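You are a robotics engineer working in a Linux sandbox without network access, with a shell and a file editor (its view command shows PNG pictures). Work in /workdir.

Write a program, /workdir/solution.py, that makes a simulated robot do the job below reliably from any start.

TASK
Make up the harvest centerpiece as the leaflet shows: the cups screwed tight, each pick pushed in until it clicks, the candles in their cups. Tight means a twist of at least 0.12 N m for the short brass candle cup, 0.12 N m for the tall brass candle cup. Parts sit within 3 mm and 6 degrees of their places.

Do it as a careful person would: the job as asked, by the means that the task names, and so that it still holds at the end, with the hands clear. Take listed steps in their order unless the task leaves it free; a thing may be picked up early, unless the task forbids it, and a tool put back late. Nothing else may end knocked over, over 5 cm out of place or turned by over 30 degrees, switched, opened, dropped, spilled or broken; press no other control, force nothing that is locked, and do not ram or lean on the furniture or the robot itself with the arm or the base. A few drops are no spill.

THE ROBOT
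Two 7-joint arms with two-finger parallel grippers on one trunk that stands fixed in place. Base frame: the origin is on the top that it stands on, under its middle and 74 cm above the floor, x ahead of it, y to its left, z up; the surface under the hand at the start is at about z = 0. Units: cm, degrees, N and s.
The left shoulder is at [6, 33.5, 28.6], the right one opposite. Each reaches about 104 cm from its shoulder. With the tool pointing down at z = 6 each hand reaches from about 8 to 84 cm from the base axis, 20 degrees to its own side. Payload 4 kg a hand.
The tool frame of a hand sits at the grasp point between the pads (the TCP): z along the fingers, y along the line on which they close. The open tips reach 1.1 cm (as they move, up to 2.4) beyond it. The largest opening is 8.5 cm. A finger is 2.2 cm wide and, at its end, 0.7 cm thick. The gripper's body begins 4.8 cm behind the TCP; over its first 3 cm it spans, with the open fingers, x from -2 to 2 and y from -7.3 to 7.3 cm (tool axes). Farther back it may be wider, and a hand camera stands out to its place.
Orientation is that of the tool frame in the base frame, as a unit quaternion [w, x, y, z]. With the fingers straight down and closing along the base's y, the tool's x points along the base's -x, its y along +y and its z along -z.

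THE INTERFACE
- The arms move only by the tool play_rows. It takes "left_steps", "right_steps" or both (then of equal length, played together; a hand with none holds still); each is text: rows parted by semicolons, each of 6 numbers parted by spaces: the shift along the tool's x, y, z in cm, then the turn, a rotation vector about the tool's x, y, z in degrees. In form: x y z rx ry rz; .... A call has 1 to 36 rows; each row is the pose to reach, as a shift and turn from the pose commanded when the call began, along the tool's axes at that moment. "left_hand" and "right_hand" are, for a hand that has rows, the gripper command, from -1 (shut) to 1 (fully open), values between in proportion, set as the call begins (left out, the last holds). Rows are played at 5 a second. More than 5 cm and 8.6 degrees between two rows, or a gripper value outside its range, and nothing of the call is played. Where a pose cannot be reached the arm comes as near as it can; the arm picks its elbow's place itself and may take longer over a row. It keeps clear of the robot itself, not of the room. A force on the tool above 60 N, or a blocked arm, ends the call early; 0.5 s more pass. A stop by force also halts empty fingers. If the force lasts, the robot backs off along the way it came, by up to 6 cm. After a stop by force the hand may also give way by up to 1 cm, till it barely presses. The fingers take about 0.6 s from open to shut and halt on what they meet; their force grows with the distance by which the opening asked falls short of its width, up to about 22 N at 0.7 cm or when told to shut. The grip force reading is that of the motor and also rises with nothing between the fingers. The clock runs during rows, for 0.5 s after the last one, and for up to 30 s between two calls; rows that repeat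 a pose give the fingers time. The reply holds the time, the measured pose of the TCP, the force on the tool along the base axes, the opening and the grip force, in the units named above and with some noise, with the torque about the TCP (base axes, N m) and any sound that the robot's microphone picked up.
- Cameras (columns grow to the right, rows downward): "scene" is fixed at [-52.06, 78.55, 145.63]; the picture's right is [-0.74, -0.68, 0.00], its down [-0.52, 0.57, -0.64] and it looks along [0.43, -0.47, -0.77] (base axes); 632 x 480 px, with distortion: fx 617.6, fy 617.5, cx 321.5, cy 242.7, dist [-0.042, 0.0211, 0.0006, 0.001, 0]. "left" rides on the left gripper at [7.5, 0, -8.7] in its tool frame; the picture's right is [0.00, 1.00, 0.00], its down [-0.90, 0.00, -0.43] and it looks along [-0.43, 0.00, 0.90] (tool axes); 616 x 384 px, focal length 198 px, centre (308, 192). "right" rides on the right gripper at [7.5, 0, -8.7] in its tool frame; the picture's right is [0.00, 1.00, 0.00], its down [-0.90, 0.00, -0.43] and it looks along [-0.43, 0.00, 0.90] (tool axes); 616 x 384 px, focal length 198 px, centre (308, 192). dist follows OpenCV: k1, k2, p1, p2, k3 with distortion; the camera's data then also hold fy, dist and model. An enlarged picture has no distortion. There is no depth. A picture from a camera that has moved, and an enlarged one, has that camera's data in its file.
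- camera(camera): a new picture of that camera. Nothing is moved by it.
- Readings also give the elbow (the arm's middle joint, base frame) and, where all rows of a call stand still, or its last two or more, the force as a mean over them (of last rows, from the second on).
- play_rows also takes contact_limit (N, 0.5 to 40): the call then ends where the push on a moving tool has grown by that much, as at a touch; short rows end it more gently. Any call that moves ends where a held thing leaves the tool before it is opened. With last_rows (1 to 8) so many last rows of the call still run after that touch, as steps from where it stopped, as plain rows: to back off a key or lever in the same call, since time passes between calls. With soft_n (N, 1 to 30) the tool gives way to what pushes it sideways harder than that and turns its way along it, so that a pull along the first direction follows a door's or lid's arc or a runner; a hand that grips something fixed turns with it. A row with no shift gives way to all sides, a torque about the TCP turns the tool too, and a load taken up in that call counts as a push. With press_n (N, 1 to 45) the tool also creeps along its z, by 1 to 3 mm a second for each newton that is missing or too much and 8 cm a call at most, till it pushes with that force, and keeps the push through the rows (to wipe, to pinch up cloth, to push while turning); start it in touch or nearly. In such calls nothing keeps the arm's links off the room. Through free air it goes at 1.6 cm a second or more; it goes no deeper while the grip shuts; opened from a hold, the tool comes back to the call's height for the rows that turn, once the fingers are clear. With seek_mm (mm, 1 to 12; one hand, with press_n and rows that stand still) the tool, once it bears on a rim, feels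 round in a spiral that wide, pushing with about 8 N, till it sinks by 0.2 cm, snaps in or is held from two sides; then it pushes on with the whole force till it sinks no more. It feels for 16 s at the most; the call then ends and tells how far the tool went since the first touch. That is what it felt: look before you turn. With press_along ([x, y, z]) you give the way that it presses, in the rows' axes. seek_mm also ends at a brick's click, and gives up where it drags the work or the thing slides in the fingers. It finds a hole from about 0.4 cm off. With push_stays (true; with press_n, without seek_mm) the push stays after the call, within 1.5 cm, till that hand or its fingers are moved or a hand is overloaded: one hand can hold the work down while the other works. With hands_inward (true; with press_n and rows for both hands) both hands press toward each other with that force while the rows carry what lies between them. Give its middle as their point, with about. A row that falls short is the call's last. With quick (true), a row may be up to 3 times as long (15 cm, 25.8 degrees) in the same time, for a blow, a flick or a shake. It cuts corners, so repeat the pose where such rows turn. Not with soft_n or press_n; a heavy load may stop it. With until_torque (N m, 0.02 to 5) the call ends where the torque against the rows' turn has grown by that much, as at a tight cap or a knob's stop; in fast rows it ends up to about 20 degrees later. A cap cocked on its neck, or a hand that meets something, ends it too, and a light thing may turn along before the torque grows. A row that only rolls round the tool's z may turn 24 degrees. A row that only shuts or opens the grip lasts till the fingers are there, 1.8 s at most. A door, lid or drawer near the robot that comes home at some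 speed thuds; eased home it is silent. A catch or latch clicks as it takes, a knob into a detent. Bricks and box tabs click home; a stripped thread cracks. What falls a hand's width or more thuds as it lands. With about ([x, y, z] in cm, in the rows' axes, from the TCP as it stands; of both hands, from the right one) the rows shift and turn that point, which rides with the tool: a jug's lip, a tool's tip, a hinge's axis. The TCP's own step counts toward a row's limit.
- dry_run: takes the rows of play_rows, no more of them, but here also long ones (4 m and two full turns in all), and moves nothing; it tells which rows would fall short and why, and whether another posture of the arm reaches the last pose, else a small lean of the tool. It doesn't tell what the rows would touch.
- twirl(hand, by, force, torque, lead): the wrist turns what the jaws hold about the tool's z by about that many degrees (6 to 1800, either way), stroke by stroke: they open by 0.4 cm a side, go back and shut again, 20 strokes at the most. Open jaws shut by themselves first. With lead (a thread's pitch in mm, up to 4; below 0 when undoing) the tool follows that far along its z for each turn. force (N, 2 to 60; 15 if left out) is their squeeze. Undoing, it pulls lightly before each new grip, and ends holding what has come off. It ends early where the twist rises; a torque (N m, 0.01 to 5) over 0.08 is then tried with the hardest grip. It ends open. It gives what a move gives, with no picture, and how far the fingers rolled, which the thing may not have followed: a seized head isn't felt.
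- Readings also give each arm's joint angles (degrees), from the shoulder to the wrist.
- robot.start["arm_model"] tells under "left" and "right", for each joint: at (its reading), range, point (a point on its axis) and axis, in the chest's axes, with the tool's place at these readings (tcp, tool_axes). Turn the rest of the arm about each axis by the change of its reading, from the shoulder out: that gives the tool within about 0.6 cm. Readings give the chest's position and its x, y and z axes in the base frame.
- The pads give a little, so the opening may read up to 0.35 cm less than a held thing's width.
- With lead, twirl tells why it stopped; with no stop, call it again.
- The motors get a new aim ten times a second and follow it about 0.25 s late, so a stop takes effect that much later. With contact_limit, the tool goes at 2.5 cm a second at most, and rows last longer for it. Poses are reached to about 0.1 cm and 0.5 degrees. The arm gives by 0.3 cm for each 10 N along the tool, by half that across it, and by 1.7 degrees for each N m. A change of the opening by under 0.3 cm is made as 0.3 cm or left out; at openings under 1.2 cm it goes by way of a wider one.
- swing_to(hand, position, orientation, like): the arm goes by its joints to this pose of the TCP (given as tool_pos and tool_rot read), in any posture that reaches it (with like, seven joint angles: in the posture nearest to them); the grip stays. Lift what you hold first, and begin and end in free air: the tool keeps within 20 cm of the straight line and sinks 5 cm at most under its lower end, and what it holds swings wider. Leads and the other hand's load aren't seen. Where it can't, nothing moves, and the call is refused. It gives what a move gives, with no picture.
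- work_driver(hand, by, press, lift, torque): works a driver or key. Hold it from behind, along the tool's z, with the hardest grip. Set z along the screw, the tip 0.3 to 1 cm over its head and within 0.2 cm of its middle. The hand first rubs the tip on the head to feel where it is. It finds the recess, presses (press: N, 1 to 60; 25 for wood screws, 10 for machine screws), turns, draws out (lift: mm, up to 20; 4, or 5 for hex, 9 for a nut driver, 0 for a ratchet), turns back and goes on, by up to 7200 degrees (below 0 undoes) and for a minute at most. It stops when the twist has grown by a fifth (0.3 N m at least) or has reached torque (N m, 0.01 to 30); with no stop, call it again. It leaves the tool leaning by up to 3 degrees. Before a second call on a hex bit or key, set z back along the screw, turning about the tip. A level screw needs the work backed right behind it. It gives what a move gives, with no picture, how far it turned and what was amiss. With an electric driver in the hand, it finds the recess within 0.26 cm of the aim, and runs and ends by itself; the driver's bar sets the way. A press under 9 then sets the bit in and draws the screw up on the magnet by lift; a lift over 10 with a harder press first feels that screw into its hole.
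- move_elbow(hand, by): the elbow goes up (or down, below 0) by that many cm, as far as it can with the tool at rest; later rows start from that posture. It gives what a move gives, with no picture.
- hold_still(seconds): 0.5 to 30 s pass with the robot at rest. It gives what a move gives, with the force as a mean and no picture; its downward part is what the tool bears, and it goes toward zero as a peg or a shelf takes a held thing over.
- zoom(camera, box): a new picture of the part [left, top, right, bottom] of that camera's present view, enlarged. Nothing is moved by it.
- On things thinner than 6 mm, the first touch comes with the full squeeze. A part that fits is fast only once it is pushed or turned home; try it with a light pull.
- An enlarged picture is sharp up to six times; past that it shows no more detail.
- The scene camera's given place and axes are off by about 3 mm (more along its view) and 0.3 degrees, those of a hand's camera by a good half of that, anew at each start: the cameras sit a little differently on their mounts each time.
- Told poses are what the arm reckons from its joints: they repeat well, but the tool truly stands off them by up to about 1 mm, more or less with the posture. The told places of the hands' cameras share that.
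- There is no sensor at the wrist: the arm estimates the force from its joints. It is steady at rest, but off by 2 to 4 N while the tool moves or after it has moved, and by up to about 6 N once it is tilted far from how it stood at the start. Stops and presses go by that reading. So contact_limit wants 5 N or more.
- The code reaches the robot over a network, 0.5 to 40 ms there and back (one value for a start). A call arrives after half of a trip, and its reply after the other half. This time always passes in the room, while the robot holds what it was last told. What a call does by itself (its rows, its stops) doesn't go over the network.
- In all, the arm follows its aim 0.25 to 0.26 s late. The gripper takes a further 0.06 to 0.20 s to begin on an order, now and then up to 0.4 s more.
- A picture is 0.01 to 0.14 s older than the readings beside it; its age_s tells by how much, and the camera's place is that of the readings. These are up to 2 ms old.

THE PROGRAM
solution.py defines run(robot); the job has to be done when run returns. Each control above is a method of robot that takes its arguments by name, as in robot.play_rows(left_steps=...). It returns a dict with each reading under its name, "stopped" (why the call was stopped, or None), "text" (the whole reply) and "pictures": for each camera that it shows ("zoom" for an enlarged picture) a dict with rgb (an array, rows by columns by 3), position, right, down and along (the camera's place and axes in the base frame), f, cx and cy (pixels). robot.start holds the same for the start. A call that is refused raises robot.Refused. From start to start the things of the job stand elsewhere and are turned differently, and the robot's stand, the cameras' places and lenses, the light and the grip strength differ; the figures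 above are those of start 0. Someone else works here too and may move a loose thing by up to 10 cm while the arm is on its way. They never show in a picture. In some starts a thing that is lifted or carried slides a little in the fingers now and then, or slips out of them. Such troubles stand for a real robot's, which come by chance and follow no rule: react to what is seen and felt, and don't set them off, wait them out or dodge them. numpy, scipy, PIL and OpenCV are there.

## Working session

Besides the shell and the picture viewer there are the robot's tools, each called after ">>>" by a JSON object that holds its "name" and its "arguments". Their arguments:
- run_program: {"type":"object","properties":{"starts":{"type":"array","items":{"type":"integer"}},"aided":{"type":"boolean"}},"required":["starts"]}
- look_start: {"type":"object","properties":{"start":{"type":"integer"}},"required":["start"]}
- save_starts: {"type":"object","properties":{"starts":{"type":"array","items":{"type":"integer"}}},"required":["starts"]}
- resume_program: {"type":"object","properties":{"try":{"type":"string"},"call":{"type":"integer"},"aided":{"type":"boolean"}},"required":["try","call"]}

Start 0 reads:
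time_s: 0.0
left_tool_pos: [42.59, 17.37, 31.85]
left_tool_rot: [0.0, 0.0, 1.0, 0.0]
left_contact_force: [0.0, 0.0, 0.0]
left_torque: [0.0, 0.0, 0.0]
left_width: 8.52
left_finger_force: 0.0
left_joint angles: [2.3, 14.4, -26.8, 89.4, 6.6, 77.7, 150.2]
left_elbow: [16.21, 33.19, 69.39]
right_tool_pos: [36.73, -8.49, 35.52]
right_tool_rot: [0.0, 0.001, 1.0, 0.001]
right_contact_force: [0.0, 0.0, 0.0]
right_torque: [0.0, 0.0, 0.0]
right_width: 8.52
right_finger_force: 0.2
right_joint angles: [24.3, 11.9, -17.9, 84.8, 3.6, 83.8, 137.7]
right_elbow: [13.99, -30.0, 69.81]
chest position: [0.0, -0.0, 28.57]
chest axes: [[1.0, 0.0, 0.0], [0.0, 1.0, 0.0], [0.0, 0.0, 1.0]]
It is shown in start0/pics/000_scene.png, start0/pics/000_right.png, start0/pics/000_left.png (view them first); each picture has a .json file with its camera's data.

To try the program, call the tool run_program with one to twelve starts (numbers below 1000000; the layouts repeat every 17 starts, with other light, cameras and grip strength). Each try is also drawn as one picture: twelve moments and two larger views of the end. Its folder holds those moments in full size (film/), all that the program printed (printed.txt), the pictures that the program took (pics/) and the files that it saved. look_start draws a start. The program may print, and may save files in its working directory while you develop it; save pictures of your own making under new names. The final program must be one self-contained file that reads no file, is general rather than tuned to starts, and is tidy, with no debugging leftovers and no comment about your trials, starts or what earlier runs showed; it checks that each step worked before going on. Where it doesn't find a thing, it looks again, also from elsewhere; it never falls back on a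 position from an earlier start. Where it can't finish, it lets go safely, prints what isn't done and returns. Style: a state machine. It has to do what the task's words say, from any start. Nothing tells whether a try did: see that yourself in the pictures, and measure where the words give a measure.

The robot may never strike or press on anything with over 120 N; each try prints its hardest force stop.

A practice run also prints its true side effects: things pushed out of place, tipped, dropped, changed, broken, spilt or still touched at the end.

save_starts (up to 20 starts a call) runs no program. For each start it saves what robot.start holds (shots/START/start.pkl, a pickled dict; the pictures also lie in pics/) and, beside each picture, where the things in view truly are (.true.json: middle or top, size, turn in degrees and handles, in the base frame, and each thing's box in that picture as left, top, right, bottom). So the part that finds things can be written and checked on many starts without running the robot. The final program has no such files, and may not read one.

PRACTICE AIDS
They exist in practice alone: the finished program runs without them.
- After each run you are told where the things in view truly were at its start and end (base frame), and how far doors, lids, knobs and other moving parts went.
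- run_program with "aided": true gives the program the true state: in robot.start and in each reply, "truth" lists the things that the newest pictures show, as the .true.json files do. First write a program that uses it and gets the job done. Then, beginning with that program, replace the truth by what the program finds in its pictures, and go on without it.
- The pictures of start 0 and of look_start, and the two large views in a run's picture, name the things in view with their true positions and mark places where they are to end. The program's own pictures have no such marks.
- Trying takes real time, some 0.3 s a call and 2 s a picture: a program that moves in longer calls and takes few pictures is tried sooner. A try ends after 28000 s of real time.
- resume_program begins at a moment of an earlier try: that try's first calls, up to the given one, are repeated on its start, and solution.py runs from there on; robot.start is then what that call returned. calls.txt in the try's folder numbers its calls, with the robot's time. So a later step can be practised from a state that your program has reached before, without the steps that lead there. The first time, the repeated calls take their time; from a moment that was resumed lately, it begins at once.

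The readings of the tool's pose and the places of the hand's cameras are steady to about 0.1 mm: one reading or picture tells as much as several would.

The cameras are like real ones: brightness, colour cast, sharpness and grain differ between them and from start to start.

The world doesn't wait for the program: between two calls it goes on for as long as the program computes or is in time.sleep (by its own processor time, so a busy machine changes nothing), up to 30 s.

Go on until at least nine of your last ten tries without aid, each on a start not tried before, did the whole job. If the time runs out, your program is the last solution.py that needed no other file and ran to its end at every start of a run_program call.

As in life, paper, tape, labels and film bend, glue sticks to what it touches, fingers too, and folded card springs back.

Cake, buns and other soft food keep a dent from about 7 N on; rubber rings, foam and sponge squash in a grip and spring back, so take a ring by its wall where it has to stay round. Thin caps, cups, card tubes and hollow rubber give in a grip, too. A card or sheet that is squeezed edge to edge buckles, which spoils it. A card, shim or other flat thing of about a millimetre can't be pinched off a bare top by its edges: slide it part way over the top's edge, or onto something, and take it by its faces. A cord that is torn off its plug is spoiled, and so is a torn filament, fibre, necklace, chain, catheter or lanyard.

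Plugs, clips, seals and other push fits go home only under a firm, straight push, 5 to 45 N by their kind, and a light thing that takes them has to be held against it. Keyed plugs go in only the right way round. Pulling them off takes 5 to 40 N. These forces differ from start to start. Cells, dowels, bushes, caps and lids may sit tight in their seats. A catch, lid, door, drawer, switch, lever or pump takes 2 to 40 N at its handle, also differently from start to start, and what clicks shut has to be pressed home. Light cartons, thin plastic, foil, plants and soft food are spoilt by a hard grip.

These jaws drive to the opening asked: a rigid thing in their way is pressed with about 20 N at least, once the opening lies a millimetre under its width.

```bash
cd /workdir; ls -laR . | head -50; cat start0/pics/*.json; nproc; free -g; python3 -c "import cv2, numpy, scipy; print(cv2.__version__, numpy.__version__, scipy.__version__)"
```

```text
.:
total 16
drwxr-xr-x  4 agent agent 4096 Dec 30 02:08 .
drwxr-xr-x 22 root  root  4096 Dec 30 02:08 ..
drwxr-xr-x  2 agent agent 4096 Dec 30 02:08 pics
drwxr-xr-x  3 agent agent 4096 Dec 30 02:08 start0

./pics:
total 8
drwxr-xr-x 2 agent agent 4096 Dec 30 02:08 .
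drwxr-xr-x 4 agent agent 4096 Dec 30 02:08 ..

./start0:
total 12
drwxr-xr-x 3 agent agent 4096 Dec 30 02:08 .
drwxr-xr-x 4 agent agent 4096 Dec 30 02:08 ..
drwxr-xr-x 2 agent agent 4096 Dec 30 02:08 pics

./start0/pics:
total 1164
drwxr-xr-x 2 agent agent   4096 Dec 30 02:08 .
drwxr-xr-x 3 agent agent   4096 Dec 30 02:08 ..
-rw-r--r-- 1 agent agent    192 Jan  1  1970 000_left.json
-rw-r--r-- 1 agent agent 341595 Jan  1  1970 000_left.png
-rw-r--r-- 1 agent agent    191 Jan  1  1970 000_right.json
-rw-r--r-- 1 agent agent 332981 Jan  1  1970 000_right.png
-rw-r--r-- 1 agent agent    274 Jan  1  1970 000_scene.json
-rw-r--r-- 1 agent agent 488579 Jan  1  1970 000_scene.png
{"position": [35.09, 17.32, 40.57], "right": [0.0005, 1.0, 0.0012], "down": [0.9026, -0.0009, 0.4305], "along": [0.4305, 0.0009, -0.9026], "f": 198.2, "cx": 308.0, "cy": 192.0, "age_s": 0.051}{"position": [29.14, -8.49, 44.24], "right": [0.003, 1.0, 0.0026], "down": [0.9027, -0.0038, 0.4302], "along": [0.4302, 0.0011, -0.9027], "f": 198.2, "cx": 308.0, "cy": 192.0, "age_s": 0.024}{"position": [-52.06, 78.55, 145.63], "right": [-0.7367, -0.6762, 0.0], "down": [-0.5188, 0.5652, -0.6414], "along": [0.4337, -0.4725, -0.7672], "f": 617.6, "cx": 321.5, "cy": 242.7, "fy": 617.5, "dist": [-0.042, 0.0211, 0.0006, 0.001, 0], "model": "radial", "age_s": 0.045}2
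               total        used        free      shared  buff/cache   available
Mem:               3           0           3           0           0           3
Swap:              0           0           0
4.12.0 2.3.5 1.16.1
```

View /workdir/start0/pics/000_scene.png

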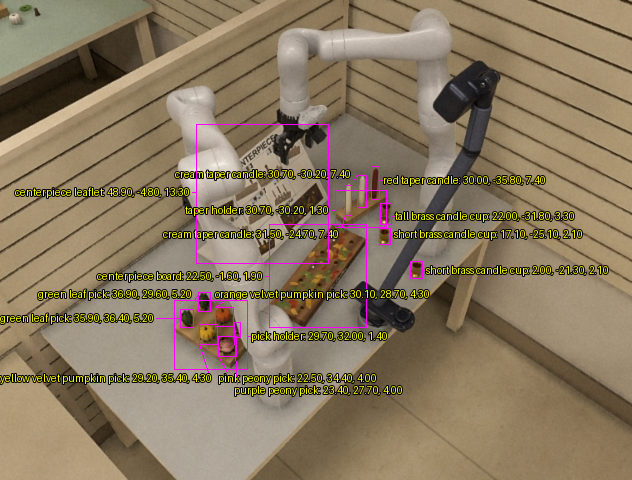

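View /workdir/start0/pics/000_right.png

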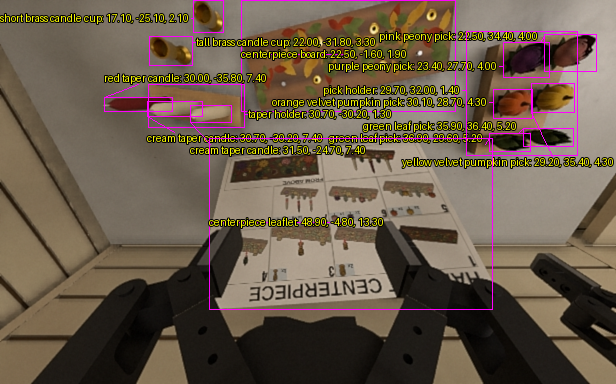

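View /workdir/start0/pics/000_left.png

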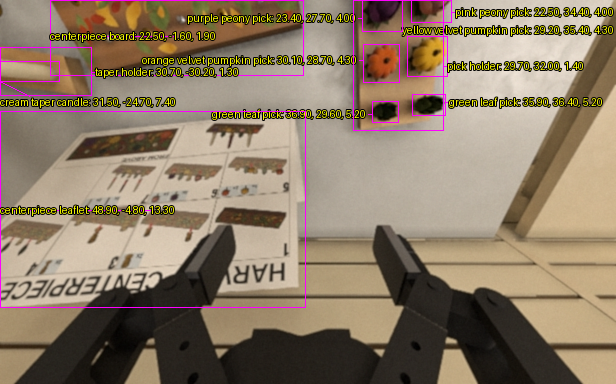

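>>> {"name": "save_starts", "arguments": {"starts": [0,1,2,3,4,5,6,7,8,9,10,11,12,13,14,15,16]}}

```text
shots/0: start.pkl, pics/000_scene.true.json, pics/000_right.true.json, pics/000_left.true.json
shots/1: start.pkl, pics/000_scene.true.json, pics/000_right.true.json, pics/000_left.true.json
shots/2: start.pkl, pics/000_scene.true.json, pics/000_right.true.json, pics/000_left.true.json
shots/3: start.pkl, pics/000_scene.true.json, pics/000_right.true.json, pics/000_left.true.json
shots/4: start.pkl, pics/000_scene.true.json, pics/000_right.true.json, pics/000_left.true.json
shots/5: start.pkl, pics/000_scene.true.json, pics/000_right.true.json, pics/000_left.true.json
shots/6: start.pkl, pics/000_scene.true.json, pics/000_right.true.json, pics/000_left.true.json
shots/7: start.pkl, pics/000_scene.true.json, pics/000_right.true.json, pics/000_left.true.json
shots/8: start.pkl, pics/000_scene.true.json, pics/000_right.true.json, pics/000_left.true.json
shots/9: start.pkl, pics/000_scene.true.json, pics/000_right.true.json, pics/000_left.true.json
shots/10: start.pkl, pics/000_scene.true.json, pics/000_right.true.json, pics/000_left.true.json
shots/11: start.pkl, pics/000_scene.true.json, pics/000_right.true.json, pics/000_left.true.json
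shots/12: start.pkl, pics/000_scene.true.json, pics/000_right.true.json, pics/000_left.true.json
shots/13: start.pkl, pics/000_scene.true.json, pics/000_right.true.json, pics/000_left.true.json
shots/14: start.pkl, pics/000_scene.true.json, pics/000_right.true.json, pics/000_left.true.json
shots/15: start.pkl, pics/000_scene.true.json, pics/000_right.true.json, pics/000_left.true.json
shots/16: start.pkl, pics/000_scene.true.json, pics/000_right.true.json, pics/000_left.true.json
```

```bash
cd /workdir; ls shots/0 shots/0/pics; cat shots/0/pics/000_scene.true.json; python3 -c "
import pickle
d=pickle.load(open('shots/0/start.pkl','rb'))
for k,v in d.items():
    if k=='pictures':
        for c,p in v.items(): print(c,{a:(b if a!='rgb' else b.shape) for a,b in p.items()})
    else: print(k,':',v)
"
```

```text
shots/0:
pics
start.pkl

shots/0/pics:
000_left.json
000_left.png
000_left.true.json
000_right.json
000_right.png
000_right.true.json
000_scene.json
000_scene.png
000_scene.true.json
{"time_s": 0.0, "things": [{"name": "centerpiece board", "centre": [22.5, -1.6, 1.9], "size": [35.0, 11.6, 3.8], "yaw": -79.0, "tilt": 0, "foot_top_z": [0.0, 3.8], "box": [269, 224, 366, 327]}, {"name": "cream taper candle", "centre": [30.7, -30.2, 7.4], "size": [2.1, 2.1, 14.8], "yaw": -97.0, "tilt": 0, "foot_top_z": [0.0, 14.8], "box": [357, 175, 366, 207]}, {"name": "red taper candle", "centre": [30.0, -35.8, 7.4], "size": [2.1, 2.1, 14.8], "yaw": -97.0, "tilt": 0, "foot_top_z": [0.0, 14.8], "box": [371, 166, 379, 199]}, {"name": "cream taper candle", "centre": [31.5, -24.7, 7.4], "size": [2.1, 2.1, 14.8], "yaw": -97.0, "tilt": 0, "foot_top_z": [0.0, 14.8], "box": [345, 185, 351, 215]}, {"name": "short brass candle cup", "centre": [2.0, -21.3, 2.1], "size": [3.0, 3.0, 4.2], "yaw":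 -67.0, "tilt": 0, "foot_top_z": [0.0, 4.2], "box": [410, 261, 422, 278]}, {"name": "tall brass candle cup", "centre": [22.0, -31.8, 3.3], "size": [3.0, 3.0, 6.6], "yaw": -92.0, "tilt": 0, "foot_top_z": [0.0, 6.6], "box": [380, 203, 391, 224]}, {"name": "short brass candle cup", "centre": [17.1, -25.1, 2.1], "size": [3.0, 3.0, 4.2], "yaw": -107.0, "tilt": 0, "foot_top_z": [0.0, 4.2], "box": [379, 228, 390, 244]}, {"name": "orange velvet pumpkin pick", "centre": [30.1, 28.7, 4.3], "size": [4.2, 4.2, 7.7], "yaw": -82.0, "tilt": 0, "foot_top_z": [0.4, 8.1], "box": [215, 307, 233, 326]}, {"name": "pink peony pick", "centre": [22.5, 34.4, 4.0], "size": [4.3, 4.3, 7.2], "yaw": -82.0, "tilt": 0, "foot_top_z": [0.4, 7.6], "box": [218, 336, 236, 356]}, {"name": "yellow velvet pumpkin pick", "centre": [29.2, 35.4, 4.3], "size": [4.2, 4.2, 7.7], "yaw": -82.0, "tilt": 0, "foot_top_z": [0.4, 8.1], "box": [199, 324, 217, 344]}, {"name": "purple peony pick", "centre": [23.4, 27.7, 4.0], "size": [4.3, 4.3, 7.2], "yaw": -82.0, "tilt": 0, "foot_top_z": [0.4, 7.6], "box": [234, 322, 240, 337]}, {"name": "green leaf pick", "centre": [35.9, 36.4, 5.2], "size": [3.6, 3.6, 9.6], "yaw": -82.0, "tilt": 0, "foot_top_z": [0.4, 10.0], "box": [180, 309, 193, 327]}, {"name": "green leaf pick", "centre": [36.9, 29.6, 5.2], "size": [3.6, 3.6, 9.6], "yaw": -82.0, "tilt": 0, "foot_top_z": [0.4, 10.0], "box": [198, 292, 210, 311]}, {"name": "centerpiece leaflet", "centre": [48.9, -4.8, 13.3], "size": [42.0, 19.3, 26.5], "yaw": -84.0, "tilt": 0, "foot_top_z": [0.0, 26.5], "box": [196, 124, 328, 263]}, {"name": "pick holder", "centre": [29.7, 32.0, 1.4], "size": [12.4, 19.6, 2.8], "yaw": -82.0, "tilt": 0, "foot_top_z": [0.0, 2.8], "box": [174, 300, 247, 369]}, {"name": "taper holder", "centre": [30.7, -30.2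, 1.3], "size": [17.0, 5.6, 2.6], "yaw": -97.0, "tilt": 0, "foot_top_z": [0.0, 2.6], "box": [335, 190, 386, 227]}]}stopped : None
text : time_s: 0.0
left_tool_pos: [42.59, 17.37, 31.85]
left_tool_rot: [0.0, 0.0, 1.0, 0.0]
left_contact_force: [0.0, 0.0, 0.0]
left_torque: [0.0, 0.0, 0.0]
left_width: 8.52
left_finger_force: 0.0
left_joint angles: [2.3, 14.4, -26.8, 89.4, 6.6, 77.7, 150.2]
left_elbow: [16.21, 33.19, 69.39]
right_tool_pos: [36.73, -8.49, 35.52]
right_tool_rot: [0.0, 0.001, 1.0, 0.001]
right_contact_force: [0.0, 0.0, 0.0]
right_torque: [0.0, 0.0, 0.0]
right_width: 8.52
right_finger_force: 0.2
right_joint angles: [24.3, 11.9, -17.9, 84.8, 3.6, 83.8, 137.7]
right_elbow: [13.99, -30.0, 69.81]
chest position: [0.0, -0.0, 28.57]
chest axes: [[1.0, 0.0, 0.0], [0.0, 1.0, 0.0], [0.0, 0.0, 1.0]]
time_s : 0.0
left_tool_pos : [42.59, 17.37, 31.85]
left_tool_rot : [0.0, 0.0, 1.0, 0.0]
left_contact_force : [0.0, 0.0, 0.0]
left_torque : [0.0, 0.0, 0.0]
left_width : 8.52
left_finger_force : 0.0
left_joint angles : [2.3, 14.4, -26.8, 89.4, 6.6, 77.7, 150.2]
left_elbow : [16.21, 33.19, 69.39]
right_tool_pos : [36.73, -8.49, 35.52]
right_tool_rot : [0.0, 0.001, 1.0, 0.001]
right_contact_force : [0.0, 0.0, 0.0]
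right_torque : [0.0, 0.0, 0.0]
right_width : 8.52
right_finger_force : 0.2
right_joint angles : [24.3, 11.9, -17.9, 84.8, 3.6, 83.8, 137.7]
right_elbow : [13.99, -30.0, 69.81]
chest position : [0.0, -0.0, 28.57]
chest axes : [[1.0, 0.0, 0.0], [0.0, 1.0, 0.0], [0.0, 0.0, 1.0]]
scene {'position': array([-52.06,  78.55, 145.63]), 'right': array([-0.7367, -0.6762,  0.    ]), 'down': array([-0.5188,  0.5652, -0.6414]), 'along': array([ 0.4337, -0.4725, -0.7672]), 'f': 617.6, 'cx': 321.5, 'cy': 242.7, 'fy': 617.5, 'dist': array([-0.042 ,  0.0211,  0.0006,  0.001 ,  0.    ]), 'model': 'radial', 'age_s': 0.045, 'rgb': (480, 632, 3)}
right {'position': array([29.14, -8.49, 44.24]), 'right': array([0.003 , 1.    , 0.0026]), 'down': array([ 0.9027, -0.0038,  0.4302]), 'along': array([ 0.4302,  0.0011, -0.9027]), 'f': 198.2, 'cx': 308.0, 'cy': 192.0, 'age_s': 0.024, 'rgb': (384, 616, 3)}
left {'position': array([35.09, 17.32, 40.57]), 'right': array([5.0e-04, 1.0e+00, 1.2e-03]), 'down': array([ 9.026e-01, -9.000e-04,  4.305e-01]), 'along': array([ 4.305e-01,  9.000e-04, -9.026e-01]), 'f': 198.2, 'cx': 308.0, 'cy': 192.0, 'age_s': 0.051, 'rgb': (384, 616, 3)}
arm_model : {'left': {'at': [2.29, 14.44, -26.79, 89.43, 6.62, 77.69, 150.23], 'range': [[-175.0, 175.0], [-126.0, 126.0], [-175.0, 175.0], [2.0, 145.0], [-175.0, 175.0], [-117.0, 117.0], [-175.0, 175.0]], 'point': [[6.0, 33.0, -12.83], [6.02, 33.54, 0.0], [11.29, 33.96, 20.38], [16.23, 33.2, 40.82], [33.61, 22.53, 36.45], [42.58, 17.38, 34.2], [42.58, 17.37, 17.45]], 'axis': [[0.0, 0.0, -1.0], [0.0399, 0.9992, 0.0], [0.2491, -0.01, 0.9684], [0.4718, 0.8745, -0.1124], [0.8482, -0.4849, -0.213], [0.4964, 0.8681, 0.0002], [0.0003, 0.0, -1.0]], 'slides': [False, False, False, False, False, False, False], 'tcp': [42.59, 17.37, 3.25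], 'tool_axes': [[-1.0, -0.0002, -0.0003], [-0.0002, 1.0, 0.0], [0.0003, 0.0, -1.0]]}, 'right': {'at': [24.26, 11.93, -17.87, 84.79, 3.6, 83.78, 137.71], 'range': [[-175.0, 175.0], [-126.0, 126.0], [-175.0, 175.0], [2.0, 145.0], [-175.0, 175.0], [-117.0, 117.0], [-175.0, 175.0]], 'point': [[6.0, -33.0, -12.83], [6.22, -33.49, 0.0], [10.45, -32.28, 20.59], [13.99, -30.02, 41.21], [28.92, -15.64, 39.02], [36.72, -8.56, 37.89], [36.71, -8.51, 21.14]], 'axis': [[0.0, 0.0, 1.0], [-0.4109, 0.9117, 0.0], [-0.1884, -0.0849, -0.9784], [-0.6648, 0.7443, 0.0634], [-0.737, -0.6674, 0.107], [-0.6712, 0.7413, 0.0011], [-0.0003, -0.0017, 1.0]], 'slides': [False, False, False, False, False, False, False], 'tcp': [36.71, -8.49, 6.94], 'tool_axes': [[-1.0, 0.0024, -0.0003], [0.0024, 1.0, 0.0017], [0.0003, 0.0017, -1.0]]}}
```

```bash
cd /workdir; mkdir -p dev; python3 -c "
from PIL import Image
for a in range(0,17,6):
    M=Image.new('RGB',(632*3,480*2))
    for i in range(6):
        if a+i<17: M.paste(Image.open(f'shots/{a+i}/pics/000_scene.png'),(632*(i%3),480*(i//3)))
    M.save(f'dev/m{a}.png')
"
```

```text
(no output)
```

View /workdir/dev/m0.png

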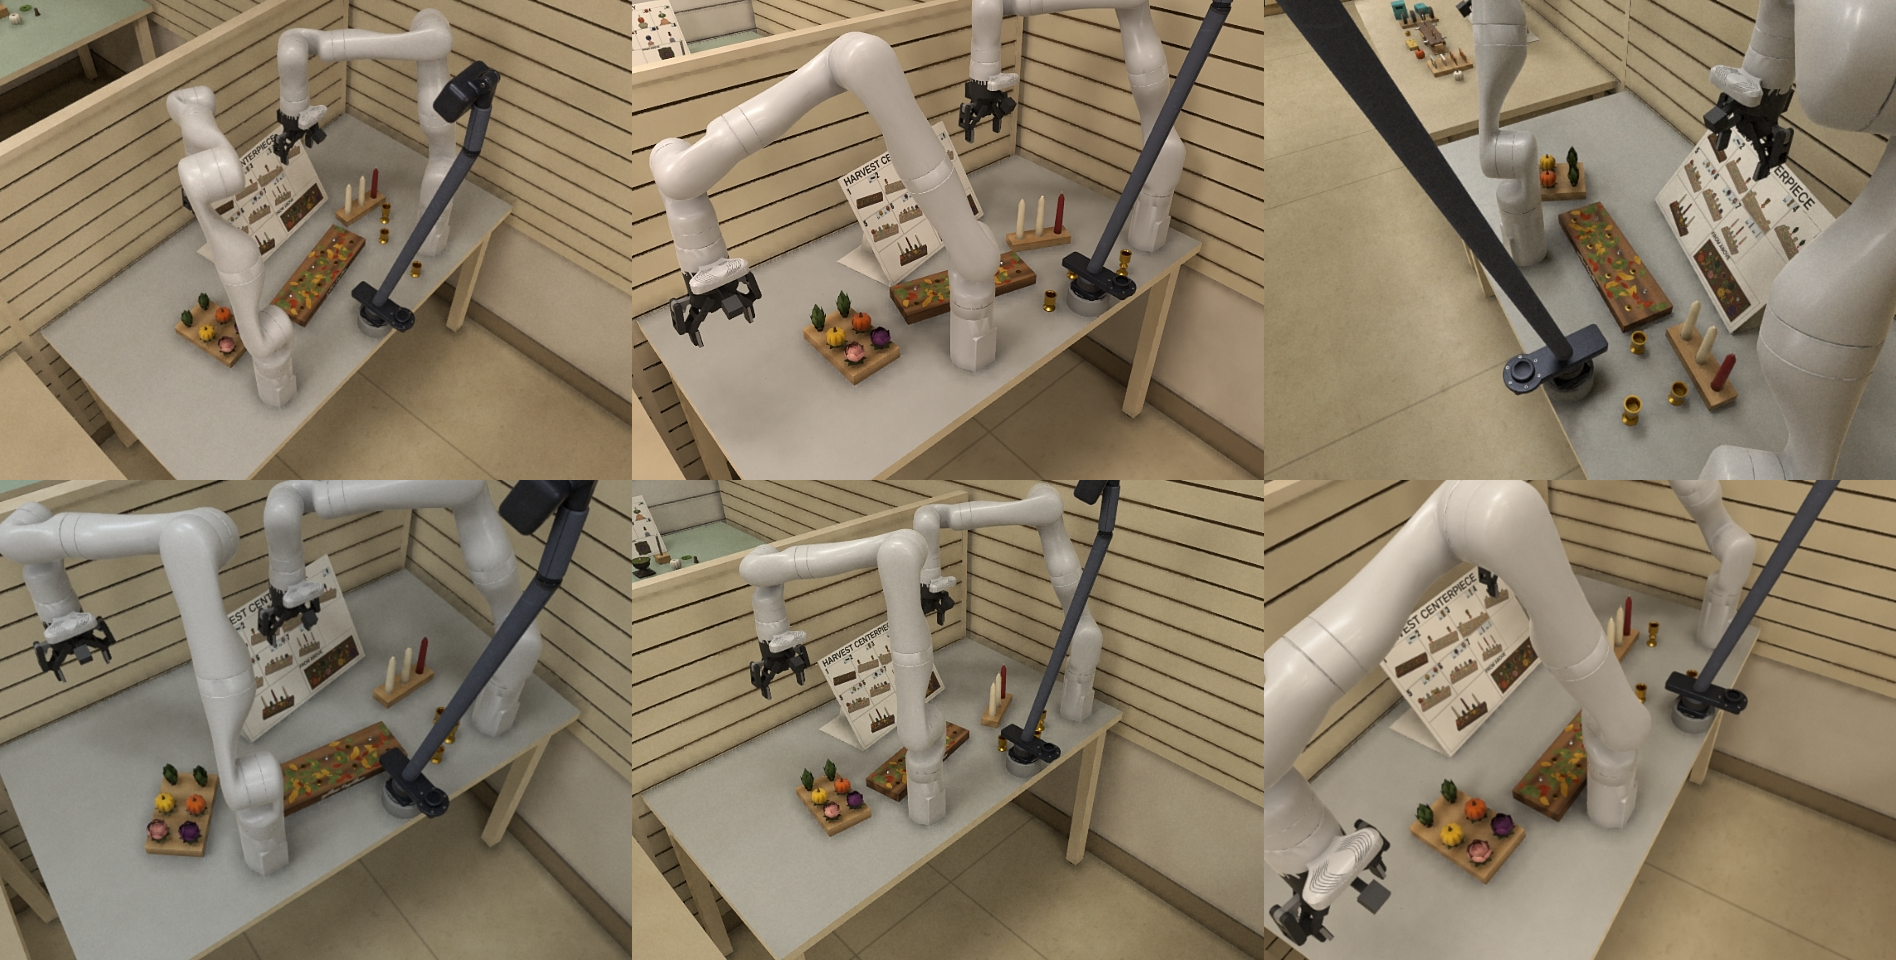

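```bash
cd /workdir; python3 -c "
import json,pickle
for s in range(17):
    d=pickle.load(open(f'shots/{s}/start.pkl','rb'))
    T={}
    t=json.load(open(f'shots/{s}/pics/000_scene.true.json'))['things']
    print('==',s,d['left_tool_pos'],d['right_tool_pos'],d['chest position'],d['pictures']['scene']['position'],d['pictures']['left']['f'],d['pictures']['left']['rgb'].shape)
    print('; '.join(f\"{x['name'].replace(' pick','').replace(' candle','').replace('centerpiece ','').replace(' velvet','').replace(' brass','')} {x['centre'][0]:.0f},{x['centre'][1]:.0f}\"+(f\" y{x['yaw']:.0f} {x['size']}\" if 'holder' in x['name'] or 'centerp' in x['name'] else '') for x in t))
"
```

```text
== 0 [42.59, 17.37, 31.85] [36.73, -8.49, 35.52] [0.0, -0.0, 28.57] [-52.06  78.55 145.63] 198.2 (384, 616, 3)
board 22,-2 y-79 [35.0, 11.6, 3.8]; cream taper 31,-30; red taper 30,-36; cream taper 32,-25; short cup 2,-21; tall cup 22,-32; short cup 17,-25; orange pumpkin 30,29; pink peony 22,34; yellow pumpkin 29,35; purple peony 23,28; green leaf 36,36; green leaf 37,30; leaflet 49,-5 y-84 [42.0, 19.3, 26.5]; pick holder 30,32 y-82 [12.4, 19.6, 2.8]; taper holder 31,-30 y-97 [17.0, 5.6, 2.6]
== 1 [20.9, 78.13, 25.25] [37.64, 0.19, 32.1] [0.0, -0.0, 28.57] [-64.65 100.38  98.09] 198.2 (384, 616, 3)
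board 24,19 y-105 [35.0, 11.6, 3.8]; cream taper 26,-10; red taper 23,-15; cream taper 28,-5; short cup 5,8; tall cup 2,-16; short cup 9,-6; orange pumpkin 26,48; pink peony 18,55; yellow pumpkin 25,55; purple peony 19,48; green leaf 32,55; green leaf 32,48; leaflet 50,14 y-77 [42.0, 19.3, 26.5]; taper holder 26,-10 y-116 [17.0, 5.6, 2.6]; pick holder 25,52 y-88 [12.4, 19.6, 2.8]
== 2 [21.22, 78.05, 29.58] [37.13, 6.13, 34.43] [-0.01, 0.0, 28.57] [-13.79 -33.67  80.63] 198.2 (384, 616, 3)
board 21,20 y-94 [35.0, 11.6, 3.8]; cream taper 24,-10; red taper 23,-16; cream taper 24,-5; short cup 15,-1; tall cup 6,-12; short cup 16,-13; orange pumpkin 19,49; pink peony 16,58; yellow pumpkin 22,55; purple peony 13,52; green leaf 28,52; green leaf 26,46; leaflet 48,10 y-103 [42.0, 19.3, 26.5]; pick holder 21,52 y-114 [12.4, 19.6, 2.8]; taper holder 24,-10 y-97 [17.0, 5.6, 2.6]
== 3 [46.41, 48.8, 32.13] [37.18, 6.09, 26.29] [0.0, 0.01, 28.58] [-50.63  57.23 119.67] 198.2 (384, 616, 3)
board 16,9 y-96 [35.0, 11.6, 3.8]; cream taper 27,-22; red taper 28,-28; cream taper 27,-16; short cup 5,-14; tall cup 8,-20; short cup 13,-22; orange pumpkin 22,41; pink peony 21,50; yellow pumpkin 26,46; purple peony 17,45; green leaf 32,42; green leaf 28,36; leaflet 47,2 y-78 [42.0, 19.3, 26.5]; pick holder 24,43 y-128 [12.4, 19.6, 2.8]; taper holder 27,-22 y-85 [17.0, 5.6, 2.6]
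== 4 [34.34, 52.48, 35.46] [37.61, 1.63, 32.45] [-0.0, -0.01, 28.6] [-84.33 111.83 116.37] 198.2 (384, 616, 3)
board 23,20 y-79 [35.0, 11.6, 3.8]; cream taper 24,-15; red taper 26,-20; cream taper 22,-10; short cup 10,-2; tall cup 8,-18; short cup 5,-11; orange pumpkin 25,46; pink peony 19,54; yellow pumpkin 26,53; purple peony 18,47; green leaf 33,52; green leaf 32,45; leaflet 51,10 y-79 [42.0, 19.3, 26.5]; pick holder 25,49 y-98 [12.4, 19.6, 2.8]; taper holder 24,-15 y-65 [17.0, 5.6, 2.6]
== 5 [21.07, 78.12, 28.11] [45.18, 8.64, 29.32] [0.02, 0.0, 28.58] [-17.8   87.57  90.07] 198.2 (384, 616, 3)
board 19,23 y-93 [35.0, 11.6, 3.8]; cream taper 27,-14; red taper 27,-20; cream taper 27,-9; short cup 14,-0; tall cup 20,-22; short cup 5,-11; orange pumpkin 28,49; pink peony 21,56; yellow pumpkin 28,56; purple peony 21,50; green leaf 35,55; green leaf 34,48; leaflet 53,17 y-90 [42.0, 19.3, 26.5]; pick holder 28,52 y-94 [12.4, 19.6, 2.8]; taper holder 27,-14 y-88 [17.0, 5.6, 2.6]
== 6 [40.39, 52.52, 34.14] [37.55, 2.83, 32.43] [-0.01, -0.01, 28.59] [-13.19 -30.9   80.2 ] 198.2 (384, 616, 3)
board 20,19 y-88 [35.0, 11.6, 3.8]; cream taper 27,-9; red taper 30,-14; cream taper 25,-4; short cup 10,4; tall cup 5,-6; short cup 17,-12; orange pumpkin 21,47; pink peony 20,56; yellow pumpkin 25,52; green leaf 31,48; green leaf 27,43; leaflet 51,12 y-96 [42.0, 19.3, 26.5]; taper holder 27,-9 y-63 [17.0, 5.6, 2.6]; pick holder 23,50 y-126 [12.4, 19.6, 2.8]
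== 7 [46.88, 52.58, 28.94] [37.27, 5.12, 34.14] [0.02, 0.01, 28.58] [-31.39 111.32  93.53] 198.2 (384, 616, 3)
board 23,22 y-96 [35.0, 11.6, 3.8]; cream taper 20,-11; red taper 20,-16; cream taper 21,-5; short cup 11,6; tall cup 7,-20; short cup 7,-11; orange pumpkin 28,48; pink peony 19,54; yellow pumpkin 26,55; purple peony 21,47; green leaf 33,56; green leaf 34,50; leaflet 50,19 y-105 [42.0, 19.3, 26.5]; pick holder 27,52 y-77 [12.4, 19.6, 2.8]; taper holder 20,-11 y-93 [17.0, 5.6, 2.6]
== 8 [44.01, 55.25, 25.43] [37.53, 1.59, 28.3] [-0.0, 0.0, 28.57] [-24.63 -34.24  92.59] 198.2 (384, 616, 3)
board 24,15 y-104 [35.0, 11.6, 3.8]; cream taper 31,-18; red taper 33,-23; cream taper 29,-13; short cup 16,-9; tall cup 21,-13; short cup 6,-10; orange pumpkin 27,45; yellow pumpkin 25,51; purple peony 21,43; green leaf 32,53; green leaf 34,47; leaflet 53,10 y-86 [42.0, 19.3, 26.5]; pick holder 26,48 y-73 [12.4, 19.6, 2.8]; taper holder 31,-18 y-68 [17.0, 5.6, 2.6]
== 9 [39.12, 49.02, 31.0] [37.53, 2.16, 24.56] [0.0, 0.01, 28.57] [-14.07  32.65 106.05] 198.2 (384, 616, 3)
board 23,18 y-81 [35.0, 11.6, 3.8]; cream taper 23,-14; red taper 25,-19; cream taper 22,-8; short cup 11,7; tall cup 4,-9; short cup 12,-12; orange pumpkin 27,49; pink peony 21,56; yellow pumpkin 28,56; purple peony 20,50; green leaf 35,55; green leaf 34,48; leaflet 50,10 y-75 [42.0, 19.3, 26.5]; taper holder 23,-14 y-70 [17.0, 5.6, 2.6]; pick holder 27,52 y-97 [12.4, 19.6, 2.8]
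== 10 [45.44, 29.81, 31.55] [44.78, -10.49, 29.65] [-0.0, -0.01, 28.59] [-19.68  59.15  73.09] 198.2 (384, 616, 3)
board 16,-1 y-86 [35.0, 11.6, 3.8]; cream taper 33,-23; red taper 30,-28; cream taper 36,-18; short cup 10,-22; tall cup 15,-41; short cup 22,-30; orange pumpkin 27,28; pink peony 18,32; yellow pumpkin 25,35; green leaf 31,37; green leaf 33,31; leaflet 52,-6 y-87 [42.0, 19.3, 26.5]; taper holder 33,-23 y-120 [17.0, 5.6, 2.6]; pick holder 26,32 y-67 [12.4, 19.6, 2.8]
== 11 [16.85, 66.25, 32.38] [37.43, 3.35, 25.67] [0.01, -0.0, 28.57] [-20.99  25.23 144.68] 198.2 (384, 616, 3)
board 22,23 y-93 [35.0, 11.6, 3.8]; cream taper 31,-12; red taper 32,-18; cream taper 30,-7; short cup 20,-9; tall cup 6,-11; short cup 1,-10; orange pumpkin 16,50; pink peony 11,59; yellow pumpkin 18,57; purple peony 9,52; green leaf 24,55; green leaf 22,48; leaflet 49,10 y-87 [42.0, 19.3, 26.5]; taper holder 31,-12 y-81 [17.0, 5.6, 2.6]; pick holder 17,54 y-106 [12.4, 19.6, 2.8]
== 12 [6.92, 80.57, 29.68] [37.44, 3.59, 34.48] [0.01, -0.01, 28.58] [-33.63  88.75  86.89] 198.2 (384, 616, 3)
board 24,22 y-95 [35.0, 11.6, 3.8]; cream taper 32,-8; red taper 35,-13; cream taper 29,-4; short cup 12,-3; tall cup 20,-11; orange pumpkin 17,49; pink peony 10,55; yellow pumpkin 16,56; purple peony 10,49; green leaf 23,57; green leaf 24,50; taper holder 32,-8 y-60 [17.0, 5.6, 2.6]; leaflet 53,25 y-89 [42.0, 19.3, 26.5]; pick holder 17,53 y-83 [12.4, 19.6, 2.8]
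== 13 [16.61, 66.28, 32.87] [37.49, 3.17, 32.32] [-0.01, 0.0, 28.58] [-42.78  58.24  79.73] 198.2 (384, 616, 3)
board 22,22 y-95 [35.0, 11.6, 3.8]; cream taper 25,-6; red taper 26,-12; cream taper 24,-1; short cup 5,8; tall cup 14,-20; short cup 11,-4; orange pumpkin 17,49; pink peony 11,56; yellow pumpkin 18,55; purple peony 10,49; green leaf 24,55; green leaf 24,48; leaflet 48,22 y-73 [42.0, 19.3, 26.5]; pick holder 17,52 y-97 [12.4, 19.6, 2.8]; taper holder 25,-6 y-77 [17.0, 5.6, 2.6]
== 14 [41.18, 64.1, 29.73] [37.47, 3.4, 34.75] [-0.0, 0.01, 28.59] [-41.7   78.77 117.69] 198.2 (384, 616, 3)
board 24,21 y-94 [35.0, 11.6, 3.8]; cream taper 31,-13; red taper 30,-18; cream taper 32,-7; short cup 10,5; tall cup 6,-8; short cup 21,-11; orange pumpkin 21,49; pink peony 15,56; yellow pumpkin 22,56; purple peony 15,50; green leaf 28,56; green leaf 28,49; leaflet 47,20 y-87 [42.0, 19.3, 26.5]; pick holder 22,52 y-93 [12.4, 19.6, 2.8]; taper holder 31,-13 y-103 [17.0, 5.6, 2.6]
== 15 [44.49, 47.5, 34.55] [37.65, 0.19, 33.23] [0.02, -0.0, 28.59] [-18.22 -30.17  85.35] 198.2 (384, 616, 3)
board 23,19 y-90 [35.0, 11.6, 3.8]; cream taper 28,-11; red taper 27,-16; cream taper 29,-5; short cup 20,-8; tall cup 7,-8; short cup 14,-15; orange pumpkin 30,49; pink peony 22,54; yellow pumpkin 29,56; purple peony 24,47; green leaf 35,57; green leaf 37,51; leaflet 53,26 y-91 [42.0, 19.3, 26.5]; taper holder 28,-11 y-100 [17.0, 5.6, 2.6]; pick holder 29,52 y-76 [12.4, 19.6, 2.8]
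== 16 [40.77, 56.17, 35.42] [36.8, 7.29, 35.56] [0.01, -0.0, 28.59] [ -9.22 -34.75  83.85] 198.2 (384, 616, 3)
board 24,20 y-72 [35.0, 11.6, 3.8]; cream taper 34,-10; red taper 33,-16; cream taper 35,-5; short cup 9,-4; tall cup 22,-9; short cup 25,-16; orange pumpkin 32,47; pink peony 24,52; yellow pumpkin 31,54; purple peony 25,46; green leaf 38,54; green leaf 39,48; leaflet 53,12 y-83 [42.0, 19.3, 26.5]; pick holder 32,50 y-82 [12.4, 19.6, 2.8]; taper holder 34,-10 y-98 [17.0, 5.6, 2.6]
```

```bash
cd /workdir; cat > dev/lib0.py <<'EOF'
import numpy as np, cv2, pickle
from scipy.spatial.transform import Rotation as Rot

DOWN = np.array([[-1.,0,0],[0,1,0],[0,0,-1]])
def quat2R(q): return Rot.from_quat([q[1],q[2],q[3],q[0]]).as_matrix()
def R2quat(R):
    q=Rot.from_matrix(R).as_quat(); return [float(q[3]),float(q[0]),float(q[1]),float(q[2])]
def rz(d): return Rot.from_euler('z',d,degrees=True).as_matrix()
def ry(d): return Rot.from_euler('y',d,degrees=True).as_matrix()
def rx(d): return Rot.from_euler('x',d,degrees=True).as_matrix()
def ori(yaw=0,pitch=0): return rz(yaw)@ry(-pitch)@DOWN   # pitch>0: fingers point forward

class Arm:
    def __init__(s,robot,side):
        s.r=robot; s.side=side; s.last=robot.start; s.sync(robot.start)
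    def sync(s,rep):
        s.p=np.array(rep[s.side+'_tool_pos'],float); s.R=quat2R(rep[s.side+'_tool_rot'])
    def rows(s,poses):
        out=[]
        for p,R in poses:
            d=s.R.T@(np.array(p)-s.p); rv=Rot.from_matrix(s.R.T@R).as_rotvec(degrees=True)
            out.append(' '.join('%.3f'%v for v in (*d,*rv)))
        return '; '.join(out)
    def play(s,poses,hand=None,**kw):
        a={s.side+'_steps':s.rows(poses)}
        if hand is not None: a[s.side+'_hand']=hand
        rep=s.r.play_rows(**a,**kw); s.last=rep
        if rep['stopped'] or kw: s.sync(rep)
        else: s.p=np.array(poses[-1][0],float); s.R=poses[-1][1]
        return rep
    def move(s,p,R=None,step=4.0,hand=None,hold=0,**kw):
        p=np.array(p,float); R=s.R if R is None else R
        rv=Rot.from_matrix(s.R.T@R).as_rotvec()
        n=max(1,int(np.ceil(max(np.linalg.norm(p-s.p)/step,np.degrees(np.linalg.norm(rv))/8))))
        P=[(s.p+(p-s.p)*i/n,s.R@Rot.from_rotvec(rv*i/n).as_matrix()) for i in range(1,n+1)]
        P+=[P[-1]]*hold
        for i in range(0,len(P),36):
            rep=s.play(P[i:i+36],hand,**kw)
            if rep['stopped']: break
        return rep
    def say(s,tag,rep=None):
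        rep=rep or s.last; k=s.side
        print(tag,'t',rep['time_s'],'pos',rep[k+'_tool_pos'],'F',rep[k+'_contact_force'],'T',rep[k+'_torque'],'w',rep[k+'_width'],'ff',rep[k+'_finger_force'],'J',rep[k+'_joint angles'],'stop',rep['stopped'])
def truth(rep,name): 
    t=rep['truth']
    return t
EOF
cat > dev/e1.py <<'EOF'
def run(robot):
    print(type(robot.start['truth']), str(robot.start['truth'])[:1500])
    L=Arm(robot,'left'); Rr=Arm(robot,'right')
    L.move([30,35,35]); 
    rep=Rr.move([25,-6,36],ori(0,20)); print(rep['text']); print(rep.keys(), rep['pictures'].keys())
    rep=robot.camera(camera='right'); print(rep['text'],rep.keys())
    rep=robot.zoom(camera='right',box=[150,20,466,220]); print(rep['text'],{k:(v if k!='rgb' else v.shape) for k,v in rep['pictures']['zoom'].items()})
    for b in ([150,0,310,100],[300,0,460,100],[150,90,310,190],[300,90,460,190],[150,170,310,270],[300,170,460,270]):
        robot.zoom(camera='right',box=b)
    rep=Rr.move([30,-3,26],ori(0,-20)); Rr.say('b')
    robot.camera(camera='right')
    for b in ([150,20,466,220],[150,80,310,180],[300,80,460,180]):
        robot.zoom(camera='right',box=b)
EOF
cat dev/lib0.py dev/e1.py > solution.py
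```

```text
(no output)
```

>>> {"name": "run_program", "arguments": {"starts": [0], "aided": true}}

```text
start 0: the program ran to its end; ended at 6 s after 15 calls; force stops 0; side effects: none; picture: runs/002_start0/film.png
truly, at the start (base frame, cm): centerpiece board middle [22.5, -1.6, 1.9], turned -79.0 degrees; cream taper candle middle [30.7, -30.2, 7.4], turned -97.0 degrees; red taper candle middle [30.0, -35.8, 7.4], turned -97.0 degrees; cream taper candle middle [31.5, -24.7, 7.4], turned -97.0 degrees; short brass candle cup middle [2.0, -21.3, 2.1], turned -67.0 degrees; tall brass candle cup middle [22.0, -31.8, 3.3], turned -92.0 degrees; short brass candle cup middle [17.1, -25.1, 2.1], turned -107.0 degrees; orange velvet pumpkin pick middle [30.1, 28.7, 4.3], turned -82.0 degrees; pink peony pick middle [22.5, 34.4, 4.0], turned -82.0 degrees; yellow velvet pumpkin pick middle [29.2, 35.4, 4.3], turned -82.0 degrees; purple peony pick middle [23.4, 27.7, 4.0], turned -82.0 degrees; green leaf pick middle [35.9, 36.4, 5.2], turned -82.0 degrees; green leaf pick middle [36.9, 29.6, 5.2], turned -82.0 degrees; centerpiece leaflet middle [48.9, -4.8, 13.3], turned -84.0 degrees; pick holder middle [29.7, 32.0, 1.4], turned -82.0 degrees; taper holder middle [30.7, -30.2, 1.3], turned -97.0 degrees
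truly, at the end (base frame, cm): centerpiece board middle [22.5, -1.6, 1.9], turned -79.0 degrees; cream taper candle middle [30.7, -30.2, 7.4], turned -97.0 degrees; red taper candle middle [30.0, -35.8, 7.4], turned -97.0 degrees; cream taper candle middle [31.5, -24.7, 7.4], turned -97.0 degrees; short brass candle cup middle [2.0, -21.3, 2.1], turned -67.0 degrees; tall brass candle cup middle [22.0, -31.8, 3.3], turned -92.0 degrees; short brass candle cup middle [17.1, -25.1, 2.1], turned -107.0 degrees; orange velvet pumpkin pick middle [30.1, 28.7, 4.3], turned -82.0 degrees; pink peony pick middle [22.5, 34.4, 4.0], turned -82.0 degrees; yellow velvet pumpkin pick middle [29.2, 35.4, 4.3], turned -82.0 degrees; purple peony pick middle [23.4, 27.7, 4.0], turned -82.0 degrees; green leaf pick middle [35.9, 36.4, 5.2], turned -82.0 degrees; green leaf pick middle [36.9, 29.6, 5.2], turned -82.0 degrees; centerpiece leaflet middle [48.9, -4.8, 13.3], turned -84.0 degrees; pick holder middle [29.7, 32.0, 1.4], turned -82.0 degrees; taper holder middle [30.7, -30.2, 1.3], turned -97.0 degrees
 candle cup', 'centre': [22.0, -31.8, 3.3], 'size': [3.0, 3.0, 6.6], 'yaw': -92.0, 'tilt': 0, 'foot_top_z': [0.0, 6.6]}, {'name': 'short brass candle cup', 'centre': [17.1, -25.1, 2.1], 'size': [3.0, 3.0, 4.2], 'yaw': -107.0, 'tilt': 0, 'foot_top_z': [0.0, 4.2]}, {'name': 'orange velvet pumpkin pick', 'centre': [30.1, 28.7, 4.3], 'size': [4.2, 4.2, 7.7], 'yaw': -82.0, 'tilt': 0, 'foot_top_z': [0.4, 8.1]}, {'name': 'pink peony pick', 'centre': [22.5, 34.4, 4.0], 'size': [4.3, 4.3, 7.2], 'yaw': -82.0, 'tilt': 0, 'foot_top_z': [0.4, 7.6]}, {'name': 'yellow velvet pumpkin pick', 'centre': [29.2, 35.4, 4.3], 'size': [4.2, 4.2, 7.7], 'yaw': -82.0, 'tilt': 0, 'foot_top_z': [0.4, 8.1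]}, {'name': 'purple peony pick', 'centre': [23.4, 27.7, 4.0], 'size': [4.3, 4.3, 7.2], 'yaw': -82
time_s: 3.7
left_tool_pos: [29.99, 34.97, 34.93]
left_tool_rot: [0.0, 0.0, 1.0, 0.0]
left_contact_force: [1.8, -0.1, -0.5]
left_torque: [0.02, 0.29, -0.13]
left_width: 8.52
left_finger_force: 0.2
left_joint angles: [32.3, -12.4, 28.9, 108.1, 6.0, 82.9, 175.3]
left_elbow: [-0.99, 38.21, 69.69]
right_tool_pos: [24.96, -6.01, 35.96]
right_tool_rot: [0.176, -0.001, 0.984, 0.001]
right_contact_force: [-1.1, 0.4, 0.1]
right_torque: [0.02, -0.22, -0.18]
right_width: 8.52
right_finger_force: 0.1
right_joint angles: [39.1, -3.6, -30.9, 103.2, 17.9, 73.4, 105.8]
right_elbow: [4.1, -35.31, 70.61]
right joints allow a turn about the tool's z of: [280.0, -70.0]
chest position: [0.0, -0.0, 28.57]
chest axes: [[1.0, 0.0, 0.0], [0.0, 1.0, 0.0], [0.0, 0.0, 1.0]]
dict_keys(['stopped', 'text', 'time_s', 'left_tool_pos', 'left_tool_rot', 'left_contact_force', 'left_torque', 'left_width', 'left_finger_force', 'left_joint angles', 'left_elbow', 'right_tool_pos', 'right_tool_rot', 'right_contact_force', 'right_torque', 'right_width', 'right_finger_force', 'right_joint angles', 'right_elbow', "right joints allow a turn about the tool's z of", 'chest position', 'chest axes', 'truth', 'pictures']) dict_keys([])
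taken dict_keys(['stopped', 'text', 'taken', 'truth', 'pictures'])
1.92 times; it has an f, cx and cy of its own {'position': array([14.82, -6.06, 41.6 ]), 'right': array([-0.0016,  1.    ,  0.0033]), 'down': array([ 0.6983, -0.0013,  0.7158]), 'along': array([ 0.7158,  0.0035, -0.6983]), 'f': 380.6, 'cx': 308.0, 'cy': 330.2, 'age_s': 0.035, 'rgb': (384, 616, 3)}
b t 5.5 pos [29.98, -3.06, 25.98] F [0.8, 1.2, -0.8] T [-0.03, 0.05, 0.23] w 8.52 ff 0.1 J [25.3, 25.4, -22.9, 88.7, -5.1, 81.5, 134.2] stop None
```

```bash
cd /workdir; ls -R runs/002_start0 | head -70; cat runs/002_start0/calls.txt; head -c 600 runs/002_start0/printed.txt
```

```text
runs/002_start0:
calls.txt
film
film.png
pics
printed.txt
solution.py

runs/002_start0/film:
00_0s.png
01_0s.png
02_0s.png
03_6s.png
04_6s.png
05_6s.png
06_6s.png
07_6s.png
08_6s.png
09_6s.png
10_6s.png
11_6s.png

runs/002_start0/pics:
000_left.json
000_left.png
000_right.json
000_right.png
000_scene.json
000_scene.png
003_right.json
003_right.png
004_zoom.json
004_zoom.png
005_zoom.json
005_zoom.png
006_zoom.json
006_zoom.png
007_zoom.json
007_zoom.png
008_zoom.json
008_zoom.png
009_zoom.json
009_zoom.png
010_zoom.json
010_zoom.png
013_right.json
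013_right.png
014_zoom.json
014_zoom.png
015_zoom.json
015_zoom.png
016_zoom.json
016_zoom.png
1 2.4 s play_rows
2 3.7 s play_rows
3 3.7 s camera
4 3.8 s zoom
5 3.8 s zoom
6 3.8 s zoom
7 3.9 s zoom
8 3.9 s zoom
9 3.9 s zoom
10 4.0 s zoom
11 5.5 s play_rows
12 5.5 s camera
13 5.5 s zoom
14 5.6 s zoom
15 5.6 s zoom
<class 'list'> [{'name': 'centerpiece board', 'centre': [22.5, -1.6, 1.9], 'size': [35.0, 11.6, 3.8], 'yaw': -79.0, 'tilt': 0, 'foot_top_z': [0.0, 3.8]}, {'name': 'cream taper candle', 'centre': [30.7, -30.2, 7.4], 'size': [2.1, 2.1, 14.8], 'yaw': -97.0, 'tilt': 0, 'foot_top_z': [0.0, 14.8]}, {'name': 'red taper candle', 'centre': [30.0, -35.8, 7.4], 'size': [2.1, 2.1, 14.8], 'yaw': -97.0, 'tilt': 0, 'foot_top_z': [0.0, 14.8]}, {'name': 'cream taper candle', 'centre': [31.5, -24.7, 7.4], 'size': [2.1, 2.1, 14.8], 'yaw': -97.0, 'tilt': 0, 'foot_top_z': [0.0, 14.8]}, {'name': 'short brass candle
```

```bash
cd /workdir; cat > dev/mont.py <<'EOF'
import sys
from PIL import Image
def mont(files,out,cols=2,rot=0,scale=1):
    ims=[Image.open(f).convert('RGB').rotate(rot,expand=True) for f in files]
    if scale!=1: ims=[i.resize((int(i.width*scale),int(i.height*scale)),Image.LANCZOS) for i in ims]
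    w=max(i.width for i in ims);h=max(i.height for i in ims)
    M=Image.new('RGB',(w*min(cols,len(ims)),h*((len(ims)+cols-1)//cols)))
    for k,i in enumerate(ims): M.paste(i,(w*(k%cols),h*(k//cols)))
    M.save(out)
if __name__=='__main__':
    mont(sys.argv[5:],sys.argv[1],int(sys.argv[2]),int(sys.argv[3]),float(sys.argv[4]))
EOF
P=runs/002_start0/pics; python3 dev/mont.py dev/a.png 2 180 1.3 $P/003_right.png $P/004_zoom.png $P/010_zoom.png $P/009_zoom.png $P/008_zoom.png $P/007_zoom.png; python3 dev/mont.py dev/b.png 2 180 1.3 $P/013_right.png $P/014_zoom.png $P/016_zoom.png $P/015_zoom.png
```

```text
(no output)
```

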